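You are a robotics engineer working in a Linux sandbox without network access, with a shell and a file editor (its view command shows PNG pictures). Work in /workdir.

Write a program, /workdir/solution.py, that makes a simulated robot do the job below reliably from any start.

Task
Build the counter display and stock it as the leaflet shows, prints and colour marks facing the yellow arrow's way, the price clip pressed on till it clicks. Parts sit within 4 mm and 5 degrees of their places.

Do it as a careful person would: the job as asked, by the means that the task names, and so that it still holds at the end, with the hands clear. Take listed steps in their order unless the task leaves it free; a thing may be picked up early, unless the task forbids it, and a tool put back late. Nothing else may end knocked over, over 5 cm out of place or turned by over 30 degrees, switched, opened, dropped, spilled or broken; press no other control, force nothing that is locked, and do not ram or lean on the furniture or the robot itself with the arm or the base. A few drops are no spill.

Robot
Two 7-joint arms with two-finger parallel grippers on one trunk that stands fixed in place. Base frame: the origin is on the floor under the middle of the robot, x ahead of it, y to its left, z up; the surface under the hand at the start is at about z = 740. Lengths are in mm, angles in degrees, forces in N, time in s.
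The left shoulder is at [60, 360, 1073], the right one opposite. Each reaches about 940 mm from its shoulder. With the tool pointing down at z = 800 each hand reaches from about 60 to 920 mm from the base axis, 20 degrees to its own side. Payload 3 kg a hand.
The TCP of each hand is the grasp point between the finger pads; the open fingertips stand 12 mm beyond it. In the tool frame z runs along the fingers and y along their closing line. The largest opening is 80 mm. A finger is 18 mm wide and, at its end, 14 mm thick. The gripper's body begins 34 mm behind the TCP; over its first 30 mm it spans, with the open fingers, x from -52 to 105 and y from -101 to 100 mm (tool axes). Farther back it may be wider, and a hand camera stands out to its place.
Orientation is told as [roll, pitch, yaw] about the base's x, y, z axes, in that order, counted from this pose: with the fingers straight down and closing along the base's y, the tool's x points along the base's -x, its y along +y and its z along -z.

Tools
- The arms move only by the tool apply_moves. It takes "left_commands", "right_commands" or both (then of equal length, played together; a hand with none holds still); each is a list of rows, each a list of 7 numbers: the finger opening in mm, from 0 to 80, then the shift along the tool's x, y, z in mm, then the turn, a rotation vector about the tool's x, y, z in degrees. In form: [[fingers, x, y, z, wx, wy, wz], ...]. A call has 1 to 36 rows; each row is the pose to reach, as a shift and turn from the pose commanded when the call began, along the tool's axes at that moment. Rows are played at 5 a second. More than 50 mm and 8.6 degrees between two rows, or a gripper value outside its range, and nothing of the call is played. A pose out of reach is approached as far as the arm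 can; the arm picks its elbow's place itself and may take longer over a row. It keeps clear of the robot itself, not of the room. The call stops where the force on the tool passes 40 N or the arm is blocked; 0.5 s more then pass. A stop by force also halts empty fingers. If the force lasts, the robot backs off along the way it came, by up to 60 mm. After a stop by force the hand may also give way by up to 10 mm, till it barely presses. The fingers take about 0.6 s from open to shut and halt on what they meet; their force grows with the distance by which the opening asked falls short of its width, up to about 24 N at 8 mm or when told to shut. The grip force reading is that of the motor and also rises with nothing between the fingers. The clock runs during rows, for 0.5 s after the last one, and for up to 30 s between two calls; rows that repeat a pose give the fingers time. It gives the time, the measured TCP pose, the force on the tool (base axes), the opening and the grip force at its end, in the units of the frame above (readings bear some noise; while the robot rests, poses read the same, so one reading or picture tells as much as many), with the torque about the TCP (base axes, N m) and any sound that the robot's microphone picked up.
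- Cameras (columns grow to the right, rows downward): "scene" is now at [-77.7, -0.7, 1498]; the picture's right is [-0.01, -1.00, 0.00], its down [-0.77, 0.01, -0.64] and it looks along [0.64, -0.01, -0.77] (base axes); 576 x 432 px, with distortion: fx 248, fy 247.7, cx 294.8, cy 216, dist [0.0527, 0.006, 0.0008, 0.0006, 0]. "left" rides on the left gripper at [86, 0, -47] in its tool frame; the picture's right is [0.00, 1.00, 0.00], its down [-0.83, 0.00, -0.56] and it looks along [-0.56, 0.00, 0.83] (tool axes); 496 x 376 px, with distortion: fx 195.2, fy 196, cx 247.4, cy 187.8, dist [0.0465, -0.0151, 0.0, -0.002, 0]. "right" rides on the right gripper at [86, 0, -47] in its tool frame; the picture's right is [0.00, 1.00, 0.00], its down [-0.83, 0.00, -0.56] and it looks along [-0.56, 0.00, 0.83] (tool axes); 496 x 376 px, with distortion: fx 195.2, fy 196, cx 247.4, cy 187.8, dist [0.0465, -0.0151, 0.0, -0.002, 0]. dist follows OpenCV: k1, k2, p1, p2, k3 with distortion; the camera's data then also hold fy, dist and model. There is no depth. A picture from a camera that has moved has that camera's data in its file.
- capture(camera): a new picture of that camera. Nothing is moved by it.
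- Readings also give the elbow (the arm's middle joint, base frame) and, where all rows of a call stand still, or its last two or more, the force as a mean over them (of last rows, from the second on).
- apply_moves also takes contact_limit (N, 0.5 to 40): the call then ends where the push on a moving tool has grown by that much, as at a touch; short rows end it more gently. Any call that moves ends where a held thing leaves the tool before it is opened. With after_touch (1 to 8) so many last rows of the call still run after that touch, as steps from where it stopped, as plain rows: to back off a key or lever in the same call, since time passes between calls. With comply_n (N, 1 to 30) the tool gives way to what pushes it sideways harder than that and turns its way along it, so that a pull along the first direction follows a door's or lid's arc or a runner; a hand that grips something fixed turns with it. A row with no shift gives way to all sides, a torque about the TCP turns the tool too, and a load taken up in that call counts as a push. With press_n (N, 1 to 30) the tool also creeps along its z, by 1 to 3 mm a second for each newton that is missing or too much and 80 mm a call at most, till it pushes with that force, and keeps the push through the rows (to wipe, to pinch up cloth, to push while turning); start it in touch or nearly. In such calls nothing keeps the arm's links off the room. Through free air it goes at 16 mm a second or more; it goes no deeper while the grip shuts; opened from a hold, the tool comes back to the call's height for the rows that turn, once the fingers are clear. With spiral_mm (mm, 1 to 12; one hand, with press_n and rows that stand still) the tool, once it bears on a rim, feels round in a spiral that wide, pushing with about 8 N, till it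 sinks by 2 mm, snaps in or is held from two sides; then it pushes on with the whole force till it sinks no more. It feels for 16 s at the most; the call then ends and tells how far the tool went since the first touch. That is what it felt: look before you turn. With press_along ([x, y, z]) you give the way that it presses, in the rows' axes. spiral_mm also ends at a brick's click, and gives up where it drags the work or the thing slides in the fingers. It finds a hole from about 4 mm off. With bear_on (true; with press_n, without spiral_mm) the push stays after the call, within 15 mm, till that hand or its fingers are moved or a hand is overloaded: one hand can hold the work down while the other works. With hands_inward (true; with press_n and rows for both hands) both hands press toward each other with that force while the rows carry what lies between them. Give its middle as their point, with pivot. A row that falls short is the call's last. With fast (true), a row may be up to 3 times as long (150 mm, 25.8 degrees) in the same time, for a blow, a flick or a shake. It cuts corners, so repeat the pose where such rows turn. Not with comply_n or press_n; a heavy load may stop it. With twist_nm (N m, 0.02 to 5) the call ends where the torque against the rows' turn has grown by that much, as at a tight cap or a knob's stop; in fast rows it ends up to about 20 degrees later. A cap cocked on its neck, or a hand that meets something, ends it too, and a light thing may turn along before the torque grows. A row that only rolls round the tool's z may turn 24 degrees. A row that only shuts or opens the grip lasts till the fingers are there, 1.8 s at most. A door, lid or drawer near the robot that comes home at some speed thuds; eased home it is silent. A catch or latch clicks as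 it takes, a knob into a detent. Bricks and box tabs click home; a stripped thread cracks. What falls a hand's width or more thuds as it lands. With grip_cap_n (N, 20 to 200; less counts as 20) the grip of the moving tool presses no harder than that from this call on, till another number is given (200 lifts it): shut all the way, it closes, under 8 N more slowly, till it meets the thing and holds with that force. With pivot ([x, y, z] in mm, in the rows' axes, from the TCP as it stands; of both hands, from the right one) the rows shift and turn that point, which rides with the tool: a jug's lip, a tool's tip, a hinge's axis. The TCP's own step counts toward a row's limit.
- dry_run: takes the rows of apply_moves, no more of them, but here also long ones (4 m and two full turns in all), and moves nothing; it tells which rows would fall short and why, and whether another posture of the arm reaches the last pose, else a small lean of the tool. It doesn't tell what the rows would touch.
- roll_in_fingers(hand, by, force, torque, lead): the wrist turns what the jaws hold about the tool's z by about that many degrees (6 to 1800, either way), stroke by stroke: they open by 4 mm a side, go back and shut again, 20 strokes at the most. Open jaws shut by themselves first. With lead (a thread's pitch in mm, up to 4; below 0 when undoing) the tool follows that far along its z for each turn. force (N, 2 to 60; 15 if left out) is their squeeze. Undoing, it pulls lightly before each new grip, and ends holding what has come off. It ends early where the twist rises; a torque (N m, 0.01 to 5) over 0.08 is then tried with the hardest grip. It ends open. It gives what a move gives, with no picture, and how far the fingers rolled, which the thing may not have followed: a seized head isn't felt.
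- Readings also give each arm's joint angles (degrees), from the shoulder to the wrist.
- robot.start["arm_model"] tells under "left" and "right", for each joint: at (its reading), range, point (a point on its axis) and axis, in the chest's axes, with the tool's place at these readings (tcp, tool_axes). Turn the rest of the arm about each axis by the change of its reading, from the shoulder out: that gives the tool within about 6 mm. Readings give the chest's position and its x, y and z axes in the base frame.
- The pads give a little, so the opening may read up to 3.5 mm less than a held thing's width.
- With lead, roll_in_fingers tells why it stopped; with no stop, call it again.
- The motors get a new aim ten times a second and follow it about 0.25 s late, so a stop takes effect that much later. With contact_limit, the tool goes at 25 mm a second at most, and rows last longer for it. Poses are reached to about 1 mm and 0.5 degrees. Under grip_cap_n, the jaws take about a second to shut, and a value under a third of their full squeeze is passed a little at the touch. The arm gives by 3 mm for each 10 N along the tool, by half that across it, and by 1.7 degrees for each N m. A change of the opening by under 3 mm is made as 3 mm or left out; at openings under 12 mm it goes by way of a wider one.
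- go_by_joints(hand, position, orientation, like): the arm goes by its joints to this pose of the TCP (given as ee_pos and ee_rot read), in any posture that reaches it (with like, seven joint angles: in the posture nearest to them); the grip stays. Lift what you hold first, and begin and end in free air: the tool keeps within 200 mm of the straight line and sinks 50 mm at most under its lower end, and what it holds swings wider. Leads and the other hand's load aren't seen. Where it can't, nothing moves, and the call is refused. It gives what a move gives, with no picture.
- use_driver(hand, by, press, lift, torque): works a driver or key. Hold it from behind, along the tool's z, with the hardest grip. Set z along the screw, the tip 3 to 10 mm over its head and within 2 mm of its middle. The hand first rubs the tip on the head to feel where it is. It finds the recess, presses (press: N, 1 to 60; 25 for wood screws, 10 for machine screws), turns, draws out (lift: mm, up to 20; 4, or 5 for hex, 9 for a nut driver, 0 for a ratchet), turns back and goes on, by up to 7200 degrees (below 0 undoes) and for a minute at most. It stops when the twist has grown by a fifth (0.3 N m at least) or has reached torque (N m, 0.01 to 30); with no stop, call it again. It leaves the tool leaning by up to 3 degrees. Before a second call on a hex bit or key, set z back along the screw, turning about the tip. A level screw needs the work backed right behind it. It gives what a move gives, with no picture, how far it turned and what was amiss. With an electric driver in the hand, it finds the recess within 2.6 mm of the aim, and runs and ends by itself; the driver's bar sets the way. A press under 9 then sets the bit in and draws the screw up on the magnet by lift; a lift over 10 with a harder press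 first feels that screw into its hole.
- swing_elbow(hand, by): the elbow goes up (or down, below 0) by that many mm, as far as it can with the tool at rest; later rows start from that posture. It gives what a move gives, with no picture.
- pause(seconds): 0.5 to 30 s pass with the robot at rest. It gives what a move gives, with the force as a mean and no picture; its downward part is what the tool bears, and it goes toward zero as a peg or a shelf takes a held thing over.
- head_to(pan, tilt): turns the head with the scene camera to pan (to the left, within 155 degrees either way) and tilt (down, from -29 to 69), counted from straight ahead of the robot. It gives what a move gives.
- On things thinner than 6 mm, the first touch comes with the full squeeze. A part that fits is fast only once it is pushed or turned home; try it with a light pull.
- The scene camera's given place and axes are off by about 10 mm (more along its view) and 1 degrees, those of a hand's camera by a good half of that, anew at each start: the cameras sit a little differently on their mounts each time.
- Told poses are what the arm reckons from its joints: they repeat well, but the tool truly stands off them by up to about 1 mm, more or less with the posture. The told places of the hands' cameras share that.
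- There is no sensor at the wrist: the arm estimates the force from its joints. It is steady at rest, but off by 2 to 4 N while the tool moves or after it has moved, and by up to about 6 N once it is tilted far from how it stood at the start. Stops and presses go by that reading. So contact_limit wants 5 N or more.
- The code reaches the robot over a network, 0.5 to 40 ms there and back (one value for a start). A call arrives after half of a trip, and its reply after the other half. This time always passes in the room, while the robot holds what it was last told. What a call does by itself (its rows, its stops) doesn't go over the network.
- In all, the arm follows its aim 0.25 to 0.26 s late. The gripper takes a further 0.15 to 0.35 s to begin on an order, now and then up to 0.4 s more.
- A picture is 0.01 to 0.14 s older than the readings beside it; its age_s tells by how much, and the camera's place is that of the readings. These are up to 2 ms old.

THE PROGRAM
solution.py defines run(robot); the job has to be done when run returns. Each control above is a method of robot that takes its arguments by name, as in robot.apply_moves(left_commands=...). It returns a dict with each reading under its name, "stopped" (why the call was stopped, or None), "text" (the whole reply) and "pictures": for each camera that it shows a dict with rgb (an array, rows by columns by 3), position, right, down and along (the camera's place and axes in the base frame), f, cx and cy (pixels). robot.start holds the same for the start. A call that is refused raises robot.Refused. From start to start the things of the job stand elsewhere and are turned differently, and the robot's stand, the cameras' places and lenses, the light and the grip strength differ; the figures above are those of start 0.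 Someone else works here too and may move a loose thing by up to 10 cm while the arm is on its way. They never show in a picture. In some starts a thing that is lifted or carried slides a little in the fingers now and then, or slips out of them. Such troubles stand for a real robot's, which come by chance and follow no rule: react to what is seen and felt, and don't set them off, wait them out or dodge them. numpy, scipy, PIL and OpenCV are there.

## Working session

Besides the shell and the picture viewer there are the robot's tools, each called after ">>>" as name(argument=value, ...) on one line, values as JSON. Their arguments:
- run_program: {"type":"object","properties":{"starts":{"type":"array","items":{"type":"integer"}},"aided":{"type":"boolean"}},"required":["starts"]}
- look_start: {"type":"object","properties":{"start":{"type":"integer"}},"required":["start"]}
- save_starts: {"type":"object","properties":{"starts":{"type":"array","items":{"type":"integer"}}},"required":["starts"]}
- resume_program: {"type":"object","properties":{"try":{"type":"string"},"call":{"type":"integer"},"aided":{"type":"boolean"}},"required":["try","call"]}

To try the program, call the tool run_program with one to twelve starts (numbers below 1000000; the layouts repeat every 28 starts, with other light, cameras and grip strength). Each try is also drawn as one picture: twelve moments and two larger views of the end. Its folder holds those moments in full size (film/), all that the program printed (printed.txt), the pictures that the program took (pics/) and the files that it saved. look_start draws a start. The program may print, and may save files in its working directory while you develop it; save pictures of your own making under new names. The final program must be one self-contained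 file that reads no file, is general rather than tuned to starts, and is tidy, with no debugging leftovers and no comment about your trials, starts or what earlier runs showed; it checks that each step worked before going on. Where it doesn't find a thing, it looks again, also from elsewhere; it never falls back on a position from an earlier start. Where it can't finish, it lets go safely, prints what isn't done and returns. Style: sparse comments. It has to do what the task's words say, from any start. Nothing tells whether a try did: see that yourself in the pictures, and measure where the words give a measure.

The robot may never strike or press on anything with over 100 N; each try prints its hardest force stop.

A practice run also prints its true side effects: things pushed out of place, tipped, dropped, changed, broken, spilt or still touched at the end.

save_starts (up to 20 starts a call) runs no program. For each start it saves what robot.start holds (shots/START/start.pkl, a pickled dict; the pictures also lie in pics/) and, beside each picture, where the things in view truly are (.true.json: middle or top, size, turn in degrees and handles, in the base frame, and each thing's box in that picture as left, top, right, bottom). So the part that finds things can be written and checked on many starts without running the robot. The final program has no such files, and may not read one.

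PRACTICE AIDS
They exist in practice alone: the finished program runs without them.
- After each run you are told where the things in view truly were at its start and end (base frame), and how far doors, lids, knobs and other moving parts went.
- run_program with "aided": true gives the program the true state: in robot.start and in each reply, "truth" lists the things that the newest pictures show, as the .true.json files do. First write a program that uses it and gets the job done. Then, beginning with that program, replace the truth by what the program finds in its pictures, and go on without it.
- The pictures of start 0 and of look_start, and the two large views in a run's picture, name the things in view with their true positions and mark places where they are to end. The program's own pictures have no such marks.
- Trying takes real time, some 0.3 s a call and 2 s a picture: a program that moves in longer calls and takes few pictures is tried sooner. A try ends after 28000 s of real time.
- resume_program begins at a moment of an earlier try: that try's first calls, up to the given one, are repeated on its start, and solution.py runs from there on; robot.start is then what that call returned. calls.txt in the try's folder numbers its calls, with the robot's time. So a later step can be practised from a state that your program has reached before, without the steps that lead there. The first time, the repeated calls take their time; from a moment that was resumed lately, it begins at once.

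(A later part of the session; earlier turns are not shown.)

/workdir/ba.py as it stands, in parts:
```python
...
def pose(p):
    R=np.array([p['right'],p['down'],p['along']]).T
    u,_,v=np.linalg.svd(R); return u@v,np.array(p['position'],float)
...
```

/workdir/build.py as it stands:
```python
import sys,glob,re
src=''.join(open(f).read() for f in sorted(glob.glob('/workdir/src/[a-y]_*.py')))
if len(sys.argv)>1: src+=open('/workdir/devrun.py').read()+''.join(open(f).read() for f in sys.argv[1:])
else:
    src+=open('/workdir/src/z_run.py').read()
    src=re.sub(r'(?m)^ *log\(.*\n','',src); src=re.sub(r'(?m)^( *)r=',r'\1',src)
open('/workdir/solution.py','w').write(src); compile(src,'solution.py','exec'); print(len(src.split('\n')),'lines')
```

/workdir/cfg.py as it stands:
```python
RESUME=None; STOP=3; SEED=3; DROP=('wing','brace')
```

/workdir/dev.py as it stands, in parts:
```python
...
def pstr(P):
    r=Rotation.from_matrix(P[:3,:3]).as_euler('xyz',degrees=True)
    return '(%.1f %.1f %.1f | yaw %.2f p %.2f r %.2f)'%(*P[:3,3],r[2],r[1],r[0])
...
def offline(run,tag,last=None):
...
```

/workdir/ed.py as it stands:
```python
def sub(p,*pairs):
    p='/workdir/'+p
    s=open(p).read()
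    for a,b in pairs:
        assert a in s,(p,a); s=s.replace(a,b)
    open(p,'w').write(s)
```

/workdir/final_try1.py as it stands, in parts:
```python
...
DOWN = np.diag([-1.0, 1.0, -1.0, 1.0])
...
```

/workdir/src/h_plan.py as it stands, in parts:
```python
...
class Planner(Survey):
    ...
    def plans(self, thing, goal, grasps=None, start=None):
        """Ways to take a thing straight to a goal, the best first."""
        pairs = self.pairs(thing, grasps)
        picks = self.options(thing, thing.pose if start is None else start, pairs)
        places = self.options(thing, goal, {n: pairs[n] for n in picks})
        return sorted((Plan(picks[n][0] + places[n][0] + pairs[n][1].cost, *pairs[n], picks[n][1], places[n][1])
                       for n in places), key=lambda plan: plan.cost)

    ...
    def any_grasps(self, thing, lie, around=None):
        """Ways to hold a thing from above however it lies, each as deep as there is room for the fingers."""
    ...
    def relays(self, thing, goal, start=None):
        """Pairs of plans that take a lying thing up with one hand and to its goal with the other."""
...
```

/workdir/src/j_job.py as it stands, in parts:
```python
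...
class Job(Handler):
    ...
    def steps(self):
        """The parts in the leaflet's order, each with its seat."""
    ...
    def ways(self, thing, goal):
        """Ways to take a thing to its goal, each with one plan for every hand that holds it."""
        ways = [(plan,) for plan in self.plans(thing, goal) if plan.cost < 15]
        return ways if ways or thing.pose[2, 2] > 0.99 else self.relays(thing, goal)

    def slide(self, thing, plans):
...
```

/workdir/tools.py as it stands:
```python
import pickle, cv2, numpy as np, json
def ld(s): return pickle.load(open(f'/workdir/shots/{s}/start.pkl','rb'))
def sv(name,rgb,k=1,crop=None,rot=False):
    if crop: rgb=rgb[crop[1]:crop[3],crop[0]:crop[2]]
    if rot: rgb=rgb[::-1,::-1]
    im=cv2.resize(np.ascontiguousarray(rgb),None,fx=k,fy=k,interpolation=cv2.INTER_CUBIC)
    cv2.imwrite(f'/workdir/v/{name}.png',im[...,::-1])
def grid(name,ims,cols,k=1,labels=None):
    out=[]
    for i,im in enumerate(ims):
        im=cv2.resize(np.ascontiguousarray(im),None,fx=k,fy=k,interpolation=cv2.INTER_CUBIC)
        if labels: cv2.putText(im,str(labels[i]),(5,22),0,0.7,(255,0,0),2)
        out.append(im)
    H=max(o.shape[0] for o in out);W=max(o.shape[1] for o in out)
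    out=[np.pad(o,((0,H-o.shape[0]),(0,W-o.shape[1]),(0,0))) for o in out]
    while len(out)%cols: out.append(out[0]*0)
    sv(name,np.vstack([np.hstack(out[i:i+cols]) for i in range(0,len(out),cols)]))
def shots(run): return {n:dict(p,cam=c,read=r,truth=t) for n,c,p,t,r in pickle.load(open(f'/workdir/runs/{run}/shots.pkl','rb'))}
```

```bash
cd /workdir && cat src/g_survey.py
```

```text
# ---------------------------------------------------------------- knowing where things are

RACKED = {'brace': frame(0, -35), 'header': frame(), 'near wing': frame(0, 35, 0, -90), 'far wing': frame(0, 70, 0, -90),
          'topper': frame(-80, -90, 36)}
IN_RACK = {'brace': (2, 0.5, 0, 1, 0, 0.3), 'header': (2, 0.5, 0, 1, 0, 0.3), 'near wing': (0.5, 2, 0, 0, 1, 0.3),
           'far wing': (0.5, 2, 0, 0, 1, 0.3), 'topper': (2, 0.7, 0.4, 1.5, 1.5, 1), 'clip': (3, 0.5, 0.4, 1.5, 0, 0.4)}
ON_FIN = frame(55, -90, 29.5)
HOLES = [(x, -70) for x in (-99, -33, 33, 99)] + [(x, -128) for x in (-112, -56, 0, 56, 112)]
ANYWHERE = (np.array([520.0, 0.0]), 800.0)
OVERVIEWS = [[(455, 230, 0, 14), (455, -230, 0, 14), (480, 90, 70, -4)],
             [(480, -90, -70, -4), (540, 330, 0, 5), (540, -330, 0, 5)],
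             [(380, 120, 30, -4), (380, -120, -30, -4), (540, 150, 100, 0)]]
Find = collections.namedtuple('Find', 'merit share support pose')


class Part(Thing):
    """A thing with its telling materials, the ways it can lie and the turns that leave its outline alike."""

    def __init__(self, name, shape, keys=(), rests=((0, 0),), twins=()):
        super().__init__(name, shape, None)
        self.keys, self.rests = keys, lying(shape, *rests)
        self.host = self.play = self.merit = None
        self.sure, self.askew, self.reviewed, self.examined = True, False, False, False
        self.usual, self.round = shape, name.endswith('serum')
        self.hollow = name.endswith(('tier', 'cream', 'lip balm'))
        middle = frame(*shape.middle)
        self.twins = [frame()] + [middle @ turn @ inv(middle) for turn in twins]

    @property
    def bearing(self):
        """The heading of its longest axis that lies about level."""
        return heading(self.pose[:, np.argmax((self.shape.high - self.shape.low) * (abs(self.pose[2, :3]) < 0.7))])

    def resting(self, pose):
        return any(abs(pose[2, :3] - rest[2, :3]).max() < 0.1 for rest in self.rests)

    def alike(self, pose):
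        """The poses with the same outline as this one in which it can rest."""
        poses = [pose @ twin for twin in self.twins]
        return poses if self.askew else list(filter(self.resting, poses)) or [pose]

    def freedom(self, scale=1.0):
        """How it may have moved: within its play where something holds it, else along the top it stands on."""
        if self.host:
            return Free([self], np.multiply(self.play, scale))
        return loosely(self, 2 * scale, 1.5 * scale, self.askew)


def all_parts():
    half, flip = frame(yaw=180), frame(pitch=180)
    quarters = [frame(yaw=yaw) for yaw in (90, 180, 270)]
    flat = ON_SIDES[:2]
    parts = [Part('base', base_shape(), ['yellow'], twins=quarters), Part('rack', rack_shape()), Part('tray', tray_shape()),
             Part('leaflet', leaflet_shape()), Part('brace', brace_shape(), ['wood'], flat, [flip]),
             Part('header', header_shape(), ['card'], flat, [half, flip, half @ flip]),
             Part('near wing', wing_shape(), ['teal'], ON_SIDES[2:]), Part('far wing', wing_shape(), ['teal'], ON_SIDES[2:]),
             Part('topper', topper_shape(), ['red'], flat, [frame(pitch=pitch) for pitch in (90, 180, 270)]),
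             Part('clip', clip_shape(), ['clip', 'price'], flat, [flip])]
    for kind in STEPS:
        parts.append(Part(f'{kind} tier', tier_shape(kind), ['white'], twins=[half]))
        turns = {'cream': [half], 'serum': [], 'lip balm': quarters}[kind]
        twins = turns + [flip] + [flip @ turn for turn in turns]
        rests = [(0, 0)] + ON_SIDES[:1 if kind == 'serum' else 4]
        parts += [Part(f'{colour} {kind}', goods_shape(kind, colour), [colour], rests, twins) for colour in POCKETS]
    return {part.name: part for part in parts}


def grid_of(pose, xs, ys, zs):
    return apply(pose, list(itertools.product(xs, ys, zs)))


class Survey(Cell):
    """Finds the things and keeps track of them."""

    def __init__(self, robot):
        super().__init__(robot)
        self.part = all_parts()
        self.base, self.rack, self.tray, self.clip = (self.part[name] for name in ('base', 'rack', 'tray', 'clip'))
        self.header, self.brace = self.part['header'], self.part['brace']
        self.wings = [self.part['near wing'], self.part['far wing']]
        self.tiers = [self.part[f'{kind} tier'] for kind in ('cream', 'lip balm', 'serum')]

    def put(self, thing, pose, host=None, play=None):
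        thing.pose, thing.host, thing.play = pose, host, play
        thing.askew = thing.examined = False
        if thing not in self.things:
            self.things.append(thing)

    def forget(self, *things):
        self.things = [t for t in self.things if t not in things]

    def with_contents(self, thing):
        return [thing] + [t for t in self.things if t.host is thing]

    def freedoms(self, things, scale=1.0):
        """Each thing may move in its own way, and with what holds it."""
        hosts = {t.host or t for t in things}
        return ([on_table(self.with_contents(host), 2 * scale, scale) for host in self.things if host in hosts]
                + [thing.freedom(scale) for thing in things if thing.host or thing.askew])

    def floor(self, places):
        """The height of the table, or of a plate on it, at some places."""
        heights = np.full(len(places), TABLE)
        for thing in (self.rack, self.tray, self.base):
            if thing in self.things:
                local = apply(inv(thing.pose), np.c_[places, heights])[:, :2]
                over = (abs(local - thing.shape.centres[0, :2]) < thing.shape.halves[0, :2] + 7).all(1)
                heights[over] = TABLE + 2 * thing.shape.halves[0, 2]
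        return heights

    def rate(self, thing, pose, evidence, rough=True):
        """Fits a thing from a guess, and tells how well the pictures bear it out."""
        trial = thing.at(pose)
        views = [e.view for e in evidence if e.view.inside(e.view.project(trial.middle), -40)] or [evidence[0].view]
        near = [t for t in self.things if t is not thing
                and np.linalg.norm(t.middle - trial.middle) < t.shape.radius + thing.shape.radius + 120]
        if rough:
            fit(views, [trial], [loosely(trial, 6, 7, thing.askew)], near, (8, 3), 200)
        support, count = fit(views, [trial], [loosely(trial, 1, 1, thing.askew)], near, (2.5,), 0)[trial]
        gained, area = sum(e.gain(trial) for e in evidence)
        return Find(max(gained + 14 * (support - 0.2) * count, 0) * support, gained / (area + 20), support, trial.pose)

    def turnings(self, thing, pose, evidence):
        """How well each way round fits a thing in this place, the best first."""
        return sorted((self.rate(thing, p, evidence, False) for p in thing.alike(pose)), key=lambda find: -find.merit)

    def search(self, thing, evidence, where=ANYWHERE, guesses=(), floor=None):
        """The likeliest pose of a thing."""
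        floor = floor or self.floor
        poses = [*guesses, *candidates(evidence, thing.shape, thing.keys, thing.rests, floor, *where)]
        finds = [self.rate(thing, pose, evidence) for pose in poses]
        for number, find in enumerate(finds[len(guesses):], len(guesses)):
            trial = thing.at(find.pose)
            sunk = floor(trial.middle[None, :2])[0] - trial.corners[:, 2].min()
            if abs(sunk) > 2:
                ray = trial.middle - evidence[0].eye
                finds[number] = max(find._replace(merit=0.8 * find.merit), self.rate(
                    thing, shifted(find.pose, ray * sunk / min(ray[2], -30)), evidence), key=lambda find: find.merit)
        finds.sort(key=lambda find: -find.merit)
        finds = [turned for find in finds[:2] for turned in self.turnings(thing, find.pose, evidence)]
        log('  search',thing.name,sorted([(int(f.merit),round(float(f.support),2)) for f in finds])[::-1][:4])
        return max(finds, key=lambda find: find.merit, default=Find(0, 0, 0, None))

    def search_tumbled(self, thing, evidence, where, guesses):
        """The likeliest pose of a thing that may lie in any way, as long as it rests on something."""
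        obstacles = self.obstacles(thing)

        def weighed(finds):
            gaps = (gap_between(blocks_of([thing.at(find.pose)]), obstacles) for find in finds)
            return sorted((find._replace(merit=find.merit * np.clip(1.12 - abs(gap) / 18, 0, 1))
                           for find, gap in zip(finds, gaps)), key=lambda find: -find.merit)

        thing.askew = True
        poses = [*guesses, *candidates(evidence, thing.shape, thing.keys, thing.rests, self.floor, *where, True)]
        finds = weighed([self.rate(thing, pose, evidence) for pose in poses])
        finds = weighed([self.rate(thing, pose, evidence) for find in finds[:2] for pose in thing.alike(find.pose)])
        log('  tumbled',thing.name,[(int(f.merit),round(float(f.support),2)) for f in finds][:4])
        return max(finds, key=lambda find: find.merit, default=Find(0, 0, 0, None))

    def find(self, thing, evidence, where=ANYWHERE, guesses=(), fallen=False):
        """Finds a thing in some views. One that may have fallen is taken to lie askew if that fits plainly better."""
        thing.askew = False
        found = flat = self.search(thing, evidence, where, () if fallen else guesses)
        if fallen:
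            tumbled = self.search_tumbled(thing, evidence, where, guesses)
            found = tumbled if tumbled.merit > 1.2 * flat.merit else flat
        share = max(found.share, 0.21) if thing in self.wings else found.share
        if found.support < 0.3 or found.support + share < 0.55 or found.merit < 150:
            return False
        log('  found',thing.name,'%.0f %.2f %.2f'%found[:3],pstr(found.pose),'askew'*(found is not flat))
        self.put(thing, found.pose)
        thing.askew, thing.merit = found is not flat, found.merit
        self.turn_right(thing, evidence)
        for e in evidence:
            e.gain(thing, keep=True)
        return True

    def tell_apart(self, tiers, views):
        """Tiers differ only by their pockets: gives each of their places to the kind that fits it best."""
        places = [tier.pose for tier in tiers]
        self.forget(*tiers)
        best = {}
        for i, place in enumerate(places):
            evidence = self.evidence(views, place[:3, 3], 2)
            best.update({(tier, i): self.turnings(tier, place, evidence)[0] for tier in tiers})
            log('  kinds',[int(best[t,i].merit) for t in tiers])
        order = max(itertools.permutations(range(len(tiers))),
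                    key=lambda order: sum(best[pair].merit for pair in zip(tiers, order)))
        for pair in zip(tiers, order):
            self.put(pair[0], best[pair].pose)
            pair[0].sure = True

    def find_furniture(self, views):
        """The table, the base, the racks and the leaflet, roughly."""
        self.things, self.table = [], table_outline(views)
        for view in views:
            view.table = self.table
        stocked = joined((self.rack.shape, frame()), *((self.part[name].shape, pose) for name, pose in RACKED.items()))
        filled = joined((self.tray.shape, frame()), *((tier.shape, frame(0, 66 * i)) for i, tier in enumerate(self.tiers)))
        for thing, whole, contents in (
                (self.tray, Part('', filled, ['wood']), {tier: frame(0, 66 * i) for i, tier in enumerate(self.tiers)}),
                (self.base, self.base, {}),
                (self.rack, Part('', stocked, ['red', 'plate', 'teal', 'wood']), {self.part[name]: pose for name, pose in RACKED.items()})):
            best = max((self.search(whole, [Evidence(view, self.things)], floor=lambda xy: np.full(len(xy), TABLE))
                        for view in views), key=lambda find: find.merit)
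            if best.support < 0.28 or best.merit < 900:
                return False
            self.put(thing, best.pose)
            for part, pose in contents.items():
                self.put(part, thing.pose @ pose, *((thing, IN_RACK[part.name]) if thing is self.rack else ()))
        self.bench.pose = frame(*self.tray.pose[:2, 3] - [228, 0], TABLE)
        self.table = ConvexHull(np.maximum(self.table.points, [self.tray.pose[0, 3] - 208, -np.inf]))
        for view in views:
            view.table = self.table
        self.find_leaflet(views)
        return True

    def find_leaflet(self, views):
        """Its foot is a long line that faces the robot, with paper behind it and none before it or past its ends."""
        leaflet = self.part['leaflet']
        along = np.linspace(-200, 200, 13)
        paper = [(x, y, 5 + 1.684 * y) for x in along for y in (5, 40)]
        bare = [(x, -12, 0) for x in along] + [(x, y, 5 + 1.684 * y) for x in (-228, 228) for y in (5, 20, 40)]
        weights = np.r_[np.full(len(paper), 1 / len(paper)), np.full(len(bare), -1 / len(bare))]
        places = np.mgrid[500:1100:8, -700:700:16, TABLE:TABLE + 1].reshape(3, -1).T
        found = []
        for view in views:
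            evidence = Evidence(view, self.things)
            pale = agreement(evidence.seen, logarithm(0.8 * PALETTE[MATERIAL['paper']])) * (evidence.known < 0.4)
            pale = np.where(evidence.depth > 0, pale, 0.3)
            for yaw in range(-129, -50, 3):
                pixels = view.project(places[:, None] + apply(frame(yaw=yaw), paper + bare))
                scores = np.where(view.inside(pixels), pale[evidence.cells(pixels)], 0.3) @ weights
                found.append((scores.max(), view, frame(*places[scores.argmax()], yaw)))
        _, view, pose = max(found, key=lambda f: f[0])
        self.put(leaflet, pose @ frame(0, 0, 5, roll=-30.7))
        r=fit([view], [leaflet], [on_table([leaflet], 8, 2, pose[:3, 3])], self.things)
        log('leaflet %.2f %.2f'%(_,r[leaflet][0]),pstr(leaflet.pose))

    def mount_roughly(self, arm, views):
        """Finds how a hand's camera sits on its mount, from views of the base at different turns of the wrist."""
        base, start = self.base, self.base.pose
        for view in views:
            fit([view], [base], [Free([view], [7, 7, 9, 0.7, 0.7, 0.7])], self.things, (18, 7, 3), 1500)

        def misses(values):
            about = start @ frame(values[6], values[7], 0, values[8]) @ inv(start)
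            errors = [untwist(inv(view.told @ twist(values[:6])) @ about @ view.pose) for view in views]
            return np.r_[(np.array(errors) * [1, 1, 1, 4, 4, 4]).ravel(), values * [0.1, 0.1, 0.1, 1.5, 1.5, 1.5, 0.1, 0.1, 0.2]]

        values = least_squares(misses, np.zeros(9), loss='soft_l1').x
        log('mount',arm.name,values,abs(misses(values)).max().round(1))
        base.pose = start @ frame(values[6], values[7], 0, values[8])
        arm.mount = twist(values[:6])
        for view in views:
            view.pose = view.told @ arm.mount

    def mount_finely(self, views):
        """Fits both cameras' mounts and the larger things together."""
        things = [t for t in self.things if t.name != 'leaflet']
        for thing in (self.rack, self.tray):
            group = self.with_contents(thing)
            fit(views, group, [on_table(group, 7, 1.5)], self.things, (12, 4))
        mounts = [Free([v for v in views if v.camera == arm.name], [2, 2, 2, 0.5, 0.5, 0.5]) for arm in self.arms]
        wobbles = [Free([view], [0.25, 0.25, 0.25, 0.04, 0.04, 0.04]) for view in views]
        r=fit(views, things, mounts + wobbles + self.freedoms(things), self.things, (4, 3, 2.5), 0)
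        for arm, free in zip(self.arms, mounts):
            arm.mount = arm.mount @ twist(free.value)
            log('mount',arm.name,untwist(arm.mount),free.value)
        log(' '.join('%s %.2f'%(t.name,r[t][0]) for t in things),pstr(self.base.pose))

    def find_parts(self, views):
        """The tiers, the clip and the goods."""
        guesses = [tier.pose for tier in self.tiers]
        self.forget(*self.tiers)
        evidence = self.evidence(views, self.tray.middle)
        found = [tier for tier in self.tiers if self.find(tier, evidence, guesses=guesses)]
        self.mount_finely(views)
        self.tell_apart(found, views)
        on_fin = self.rack.pose @ ON_FIN
        self.find(self.clip, self.evidence(views, on_fin[:3, 3]), (self.rack.middle, 350), [on_fin])
        if self.clip in self.things and self.clip.pose[2, 2] > 0.9:
            self.put(self.clip, self.clip.pose, self.rack, IN_RACK['clip'])
        evidence = self.evidence(views, apply(self.tray.pose, [70, -100, 40]))
        goods = [self.part[f'{colour} {kind}'] for kind in ('cream', 'serum', 'lip balm') for colour in POCKETS]
        for thing in goods * 2:
            if thing not in self.things:
                holes = [thing.at(self.tray.pose @ frame(x, y)) for x, y in HOLES]
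                hole = max(holes, key=lambda trial: sum(e.gain(trial)[0] for e in evidence))
                self.find(thing, evidence, guesses=[hole.pose])

    def evidence(self, views, place, count=3):
        """What the views that best show a place have to tell."""
        def remoteness(view):
            pixel = view.project(place)
            return np.linalg.norm(view.pose[:3, 3] - place) + np.linalg.norm(pixel - view.centre)

        return [Evidence(view, self.things) for view in sorted(views, key=remoteness)[:count]]

    def turn_right(self, thing, evidence):
        """Turns a thing the way round that fits best, and notes whether that is beyond doubt."""
        gains = sorted(((sum(e.gain(thing.at(pose))[0] for e in evidence), pose) for pose in thing.alike(thing.pose)),
                       key=lambda option: -option[0])
        log('  turns',thing.name,[int(g[0]) for g in gains[:4]])
        thing.pose = gains[0][1]
        thing.sure = len(gains) < 2 or gains[0][0] - gains[1][0] > 30 + 0.01 * gains[0][0]

    def examine(self, thing):
        """Looks closely at a loose thing, from more sides till it is plain which way round it lies."""
        arm = self.free_arm(thing.middle)
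        along = thing.bearing + 180 * (abs(wrap(thing.bearing - heading(thing.middle - arm.shoulder))) > 90)
        views, askew = [], thing.askew
        for turn in (0, 180, 90, -90):
            views.append(self.look(arm, thing.corners, 110 + thing.shape.radius, dip=45,
                                   azimuth=along + turn + 55 * (thing.name in RACKED)))
            if askew and len(views) < 2:
                continue
            self.forget(thing)
            evidence = [Evidence(view, self.things) for view in views]
            if not self.find(thing, evidence, (thing.middle, 130), [thing.pose], askew):
                raise Moved(thing, 'is not where it was')
            if thing.sure:
                break
        thing.sure = thing.examined = True

    def free_arm(self, place):
        arm = self.left if place[1] > 0 else self.right
        return self.other(arm) if arm.held else arm

    def review(self, thing):
        """Two close views of the faces of a thing that stands upright."""
        arm = self.free_arm(thing.middle)
        ahead = heading(thing.pose[:, (thing.shape.high - thing.shape.low)[:2].argmin()])
        return [self.look(arm, thing.corners, 130 + thing.shape.radius, azimuth=ahead + turn, dip=40, either=True)
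                for turn in (-30, 30)]

    def still_there(self, thing):
        """Whether a second look shows a thing in what holds it."""
        things = [thing, thing.host]
        support, _ = fit(self.review(thing), things, self.freedoms(things, 1.5), self.things, (8, 3))[thing]
        log('  still there',thing.name,'%.2f'%support)
        thing.reviewed = support > 0.35
        return thing.reviewed

    def scan(self, place, height):
        """Two views of the table around a place, from above whatever of this height may be there."""
        arm, views, area = self.free_arm(place), [], frame(*place, TABLE)
        unknown = Thing('unknown', Shape([box(-150, 150, -150, 150, 0, height, 'white')]), area)
        for turn in (-45, 45):
            try:
                views.append(self.look(arm, grid_of(area, (-120, 0, 120), (-120, 0, 120), [20]), 260, dip=68,
                                       azimuth=heading(place - arm.shoulder[:2]) + turn, keep_off=[unknown]))
            except Trouble:
                continue
        return [Evidence(view, self.things) for view in views]

    def landings(self, thing):
        """How a thing may stand after a fall straight down: on or in what lies under it, upright or leaning."""
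        foot = frame(*thing.middle[:2], thing.corners[:, 2].min(), thing.bearing)
        floor = at_height(foot, self.floor(thing.middle[None, :2])[0])
        return [raised(floor, lift) @ frame(roll=lean) @ inv(foot) @ thing.pose
                for lift in (0, 16, 36) for lean in (0, 5, -5, 12, -12, 24, -24)]

    def look_for(self, thing):
        """Searches around where a thing was last seen, then all over the table. A faint likeness is tried last."""
        if thing.host and thing in self.things and self.still_there(thing):
            return
        places, guesses = ([], []) if thing.pose is None else ([thing.middle[:2]], self.landings(thing))
        rest = [self.tray.pose[:2, 3] + shift for shift in itertools.product((-60, 200), range(-250, 751, 250))]
        places += sorted(rest, key=lambda place: np.linalg.norm(place - (places or rest)[0]))
        contents = {t: inv(thing.pose) @ t.pose for t in self.things if t.host is thing}
        whole = thing
        if contents:
            whole = Part(thing.name, joined((thing.shape, frame()), *((t.shape, pose) for t, pose in contents.items())),
                         ['yellow', 'teal'])
        self.forget(thing, *contents)
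        finds = []
        for count, place in enumerate(places, 1):
            evidence = self.scan(place, 205 if contents or thing in self.wings else 110)
            fallen = not contents and len(evidence) > 1
            if evidence and self.find(whole, evidence, (place, 230), guesses * (fallen and count < 4), fallen):
                finds.append((whole.merit, whole.pose, whole.askew))
                finds.sort(key=lambda find: find[0])
                self.forget(whole)
            while finds and (finds[-1][0] > 700 or count in (4, len(places))):
                _, pose, askew = finds.pop()
                self.put(thing, pose)
                thing.askew = askew
                for t, within_it in contents.items():
                    self.put(t, pose @ within_it, thing, t.play)
                try:
                    return None if contents else self.examine(thing)
                except (Moved, Trouble):
                    self.forget(thing)
        raise Trouble(f'the {thing.name} is not to be seen')

    def survey(self):
        for arm in self.arms:
            self.move(arm, at_height(arm.aim, max(arm.aim[2, 3], 1125)))
        views = []
        for places in OVERVIEWS:
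            for x, y, yaw, pitch in places:
                arm = self.left if y > 0 else self.right
                self.travel(arm, tool(x, y, 1120, yaw, pitch))
                views.append(self.picture(arm))
            if self.find_furniture(views):
                break
        else:
            raise Trouble('the base, the rack or the tray is not to be seen')
        self.overviews = views[:]
        self.put(Part('goods', Shape([box(-150, 330, -260, 170, 0, 95, 'white')])), self.tray.pose)
        unknown = self.things[-1]
        for arm in self.arms:
            ahead = heading(self.base.middle - arm.shoulder)
            near = [self.look(arm, grid_of(self.base.pose, (-110, 0, 110), (-100, 0, 100), [38]), 230,
                              azimuth=ahead + turn * arm.side, dip=dip) for turn, dip in ((60, 62), (-30, 75), (-120, 62))]
            views += near
            if arm is self.left:
                cards = np.vstack([grid_of(self.rack.pose, (-120, 0, 120), [y], [z])
                                   for y, z in ((-170, 0), (-125, 1), (-60, 1), (-35, 56), (0, 100))])
                views += [self.look(arm, cards, 230, azimuth=heading(self.rack.pose[:, 0]) + turn, dip=dip)
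                          for turn, dip in ((60, 55), (0, 75))]
            else:
                for xs, ys, azimuth, dip in (((-120, 120), (0, 132), 0, 75), ((-120, 250), (-200, 0), 0, 70),
                                             ((0, 250), (-200, 100), 80, 60)):
                    views.append(self.look(arm, grid_of(self.tray.pose, xs, ys, [100]), 220, azimuth=azimuth, dip=dip))
            self.forget(unknown)
            self.mount_roughly(arm, near)
            self.put(unknown, unknown.pose)
        self.forget(unknown)
        for view in views:
            view.pose = view.told @ (self.left if view.camera == 'left' else self.right).mount
        self.find_parts(views)
```

```bash
cd /workdir && cat > t36.py <<'E'
from dev import *
J=offline('036_start5',101); t,seat=list(J.steps())[1]
t0=time.time(); R=J.relays(t,seat.goal()); print(time.time()-t0,len(R))
for a,b in R[:4]: print(a.arm.name,round(a.cost,1),a.grasp.width,pstr(a.grasp.pose@DOWN),'|',b.arm.name,pstr(b.grasp.pose@DOWN))
G=J.any_grasps(t,t.pose); print(len(G)); 
P=J.plans(t,seat.goal(),G); print([(p.arm.name[0],round(p.cost,1),round(p.grasp.width,1),pstr(p.grasp.pose@DOWN)) for p in P][:6])
E
python t36.py; grep -h -A3 "DROP.*wing" runs/036_start{6,9}/log.txt | cut -c1-150; grep -h "plan .* wing" runs/036_start{6,9}/log.txt
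```

```text
2.6110355854034424 2
left 6.1 4.0 (0.0 -23.7 96.0 | yaw 90.00 p -27.93 r 0.00) | right (0.0 63.5 187.0 | yaw -90.00 p 15.00 r 0.00)
left 7.1 4.0 (0.0 -23.7 96.0 | yaw 90.00 p -27.93 r 0.00) | right (0.0 63.5 195.0 | yaw -90.00 p 15.00 r 0.00)
18
[('l', np.float64(3.0), np.float64(18.8), '(4.3 63.5 160.8 | yaw -0.00 p 32.29 r -0.00)'), ('l', np.float64(3.8), np.float64(4.0), '(0.0 -21.1 94.0 | yaw 90.00 p -14.93 r -0.00)'), ('l', np.float64(3.9), np.float64(18.8), '(1.1 63.5 168.6 | yaw -0.00 p 4.29 r 0.00)'), ('l', np.float64(4.4), np.float64(18.8), '(1.7 63.5 155.6 | yaw -0.00 p 46.29 r -0.00)'), ('l', np.float64(4.6), np.float64(18.8), '(1.1 63.5 168.6 | yaw 180.00 p -4.29 r 0.00)'), ('l', np.float64(4.9), np.float64(4.0), '(0.0 -23.7 96.0 | yaw 90.00 p -27.93 r 0.00)')]
  DROP near wing (589.6 369.5 846.2 | -89.4 0.4 -0.4)
#110 apply l t174 n2 [655.5, 368.8, 1033.1] [-179.4, -0.1, -0.4] w 11.7 F [-0.1, 1.0, -0.5]  
#111 apply l t175 n2 [655.5, 368.8, 1033.1] [-179.4, -0.1, -0.4] w 0.0 F [0.2, 1.2, -0.3]  
  MOVED the near wing has left the fingers
--
  DROP far wing (590.1 403.9 859.6 | -89.7 0.1 -0.4)
#170 apply l t265 n2 [655.0, 403.8, 1046.0] [-179.7, -0.3, -0.1] w 11.7 F [-0.6, 0.0, -0.2]  
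#171 apply l t267 n2 [655.0, 403.8, 1046.0] [-179.7, -0.3, -0.1] w 0.0 F [-0.7, 0.2, -0.1]  
  MOVED the far wing has left the fingers
--
  DROP near wing (371.5 382.2 845.3 | -95.2 0.1 0.1)
#108 apply l t175 n2 [434.8, 376.3, 1032.3] [174.8, 0.1, -0.1] w 11.7 F [-0.3, 0.8, -1.5]  
#109 apply l t176 n2 [434.8, 376.3, 1032.3] [174.8, 0.0, -0.1] w 0.0 F [-0.2, 0.8, -1.5]  
  MOVED the near wing has left the fingers
--
  DROP far wing (372.8 416.1 859.8 | -94.2 0.2 0.0)
#173 apply l t273 n2 [436.6, 410.7, 1047.2] [175.9, -14.9, -0.3] w 11.7 F [-0.1, 1.1, -1.2]   heard: thud
#174 apply l t274 n2 [436.6, 410.7, 1047.2] [175.9, -14.9, -0.3] w 0.0 F [-0.1, 1.1, -1.3]  
  MOVED the far wing has left the fingers
  plan near wing left 1.2 (0.0 63.5 187.0 | -90.0 0.0 0.0) of 27
  plan near wing left 3.6 (0.0 63.5 187.0 | -90.0 0.0 0.0) of 39
  plan far wing left 0.4 (0.0 63.5 187.0 | -90.0 0.0 0.0) of 28
  plan far wing left 0.4 (0.0 63.5 187.0 | -90.0 0.0 0.0) of 28
  plan near wing left 3.5 (0.0 63.5 187.0 | -90.0 0.0 0.0) of 26
  plan near wing left 5.1 (0.0 63.5 187.0 | -90.0 0.0 0.0) of 46
  plan far wing left 1.2 (0.0 63.5 187.0 | -90.0 -15.0 0.0) of 22
  plan far wing left 1.5 (0.0 63.5 187.0 | -90.0 -15.0 0.0) of 28
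```

```bash
cd /workdir && python - <<'E'
from ed import sub
sub('src/j_job.py',
('''        return ways if ways or thing.pose[2, 2] > 0.99 else self.relays(thing, goal)
''','''        upright = thing.pose[2, 2] > 0.99 and not thing.askew
        return ways if ways or upright else self.relays(thing, goal)
'''))
E
echo "RESUME=None; STOP=99; SEED=3; DROP=()" > cfg.py && python build.py cfg.py devstate.py x3.py && cat x3.py && cat an.py | head -40
```

```text
2614 lines
def run(robot):
    J=Job(Spy(robot).fill() if RESUME else Spy(robot))
    try:
        if RESUME: load_state(J,'/workdir/runs/%s/state_%d.pkl'%RESUME); J.robot.n+=2
        else: J.survey()
        for i,(thing,seat) in enumerate(J.steps()):
            if RESUME and i<RESUME[1]: continue
            if i>STOP: break
            save_state(J,i); log('== step',i,thing.name,'call',J.robot.n)
            J.install(thing,seat)
        else:
            save_state(J,50); log('== step 50 inspect call',J.robot.n)
            log('NOTE inspect',[t.name for t in J.inspect()])
            J.stand_down(); log('DONE')
    except Exception as e: log('FAIL',repr(e),' < '.join('%s:%d'%(f.name,f.lineno) for f in traceback.extract_tb(e.__traceback__)[::-1])); save_state(J,99)
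# anomalies only
import sys,glob,re
for pre in sys.argv[1:]:
  for d in sorted(glob.glob(f'/workdir/runs/{pre}*')):
    try: L=open(d+'/log.txt').read().split('\n')
    except: print(d,'no log'); continue
    print('#####',d.split('/')[-1]); step='survey'; ev=[]; t=0
    def flush():
        if ev: print(' ',step,'|','; '.join(ev)[:420])
    for l in L:
        m=re.search(r' t(\d+) n',l)
        if m: t=m.group(1)
        if l.startswith('== step'): flush(); ev=[]; step=l[8:].replace('call ','@'); continue
        if l.startswith(('FAIL','DONE')): ev.insert(0,l[:130]+' t'+str(t))
        elif l.startswith('  plan') and any('DROP' in e for e in ev): ev.append('plan '+' '.join(l.split(' (')[0].split()[-3:]))
        elif l.startswith('  DROP'): ev.append('DROP')
        elif 'left the fingers' in l and ev and ev[-1]=='DROP': pass
        elif 'MOVED' in l or 'no watcher' in l or 'set down' in l or 'NOTE' in l: ev.append(l.strip())
        elif 'lowered' in l:
            if float(l.split()[-1])>2.5: ev.append('left '+l.split()[-1])
        elif l.startswith('#') and 'dry' not in l[:12]:
            if 'heard' in l and 'snap' not in l and not (ev and ev[-1]=='DROP'): ev.append(l.split()[0]+' '+l[l.index('heard'):][:50])
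            elif re.search(r'stopped|short|blocked',l) and not re.search(r"contact_limit': [568]\}",l): ev.append(l.split()[0]+' '+l[l.rindex(']')+1:].strip()[:70])
        elif l.startswith('  sight'):
            v=[float(x) for x in l[l.index('[')+1:l.index(']')].split()]; s=float(l[l.index(']'):].split('/')[0].split()[-1])
            if max(map(abs,v[:3]))>3 or max(map(abs,v[3:]))>3.5 or s<.35: ev.append('slid %s %.2f'%(' '.join('%.0f'%x for x in v),s))
        elif l.startswith('  recheck'):
            v=[float(x) for x in l[l.index('[')+1:l.index(']')].split()]; s=float(l[:l.index('[')].split()[-1])
            if max(map(abs,v[:3]))>3 or s<.35: ev.append('rechk %s %.2f'%(' '.join('%.0f'%x for x in v),s))
        elif l.startswith('  sits'):
            v=[float(x) for x in l[l.index('[')+1:l.index(']')].split()]
            if max(v[:3])>2.5 or max(v[3:])>3.5: ev.append('sits %s'%(' '.join('%.0f'%x for x in v)))
    flush()
```

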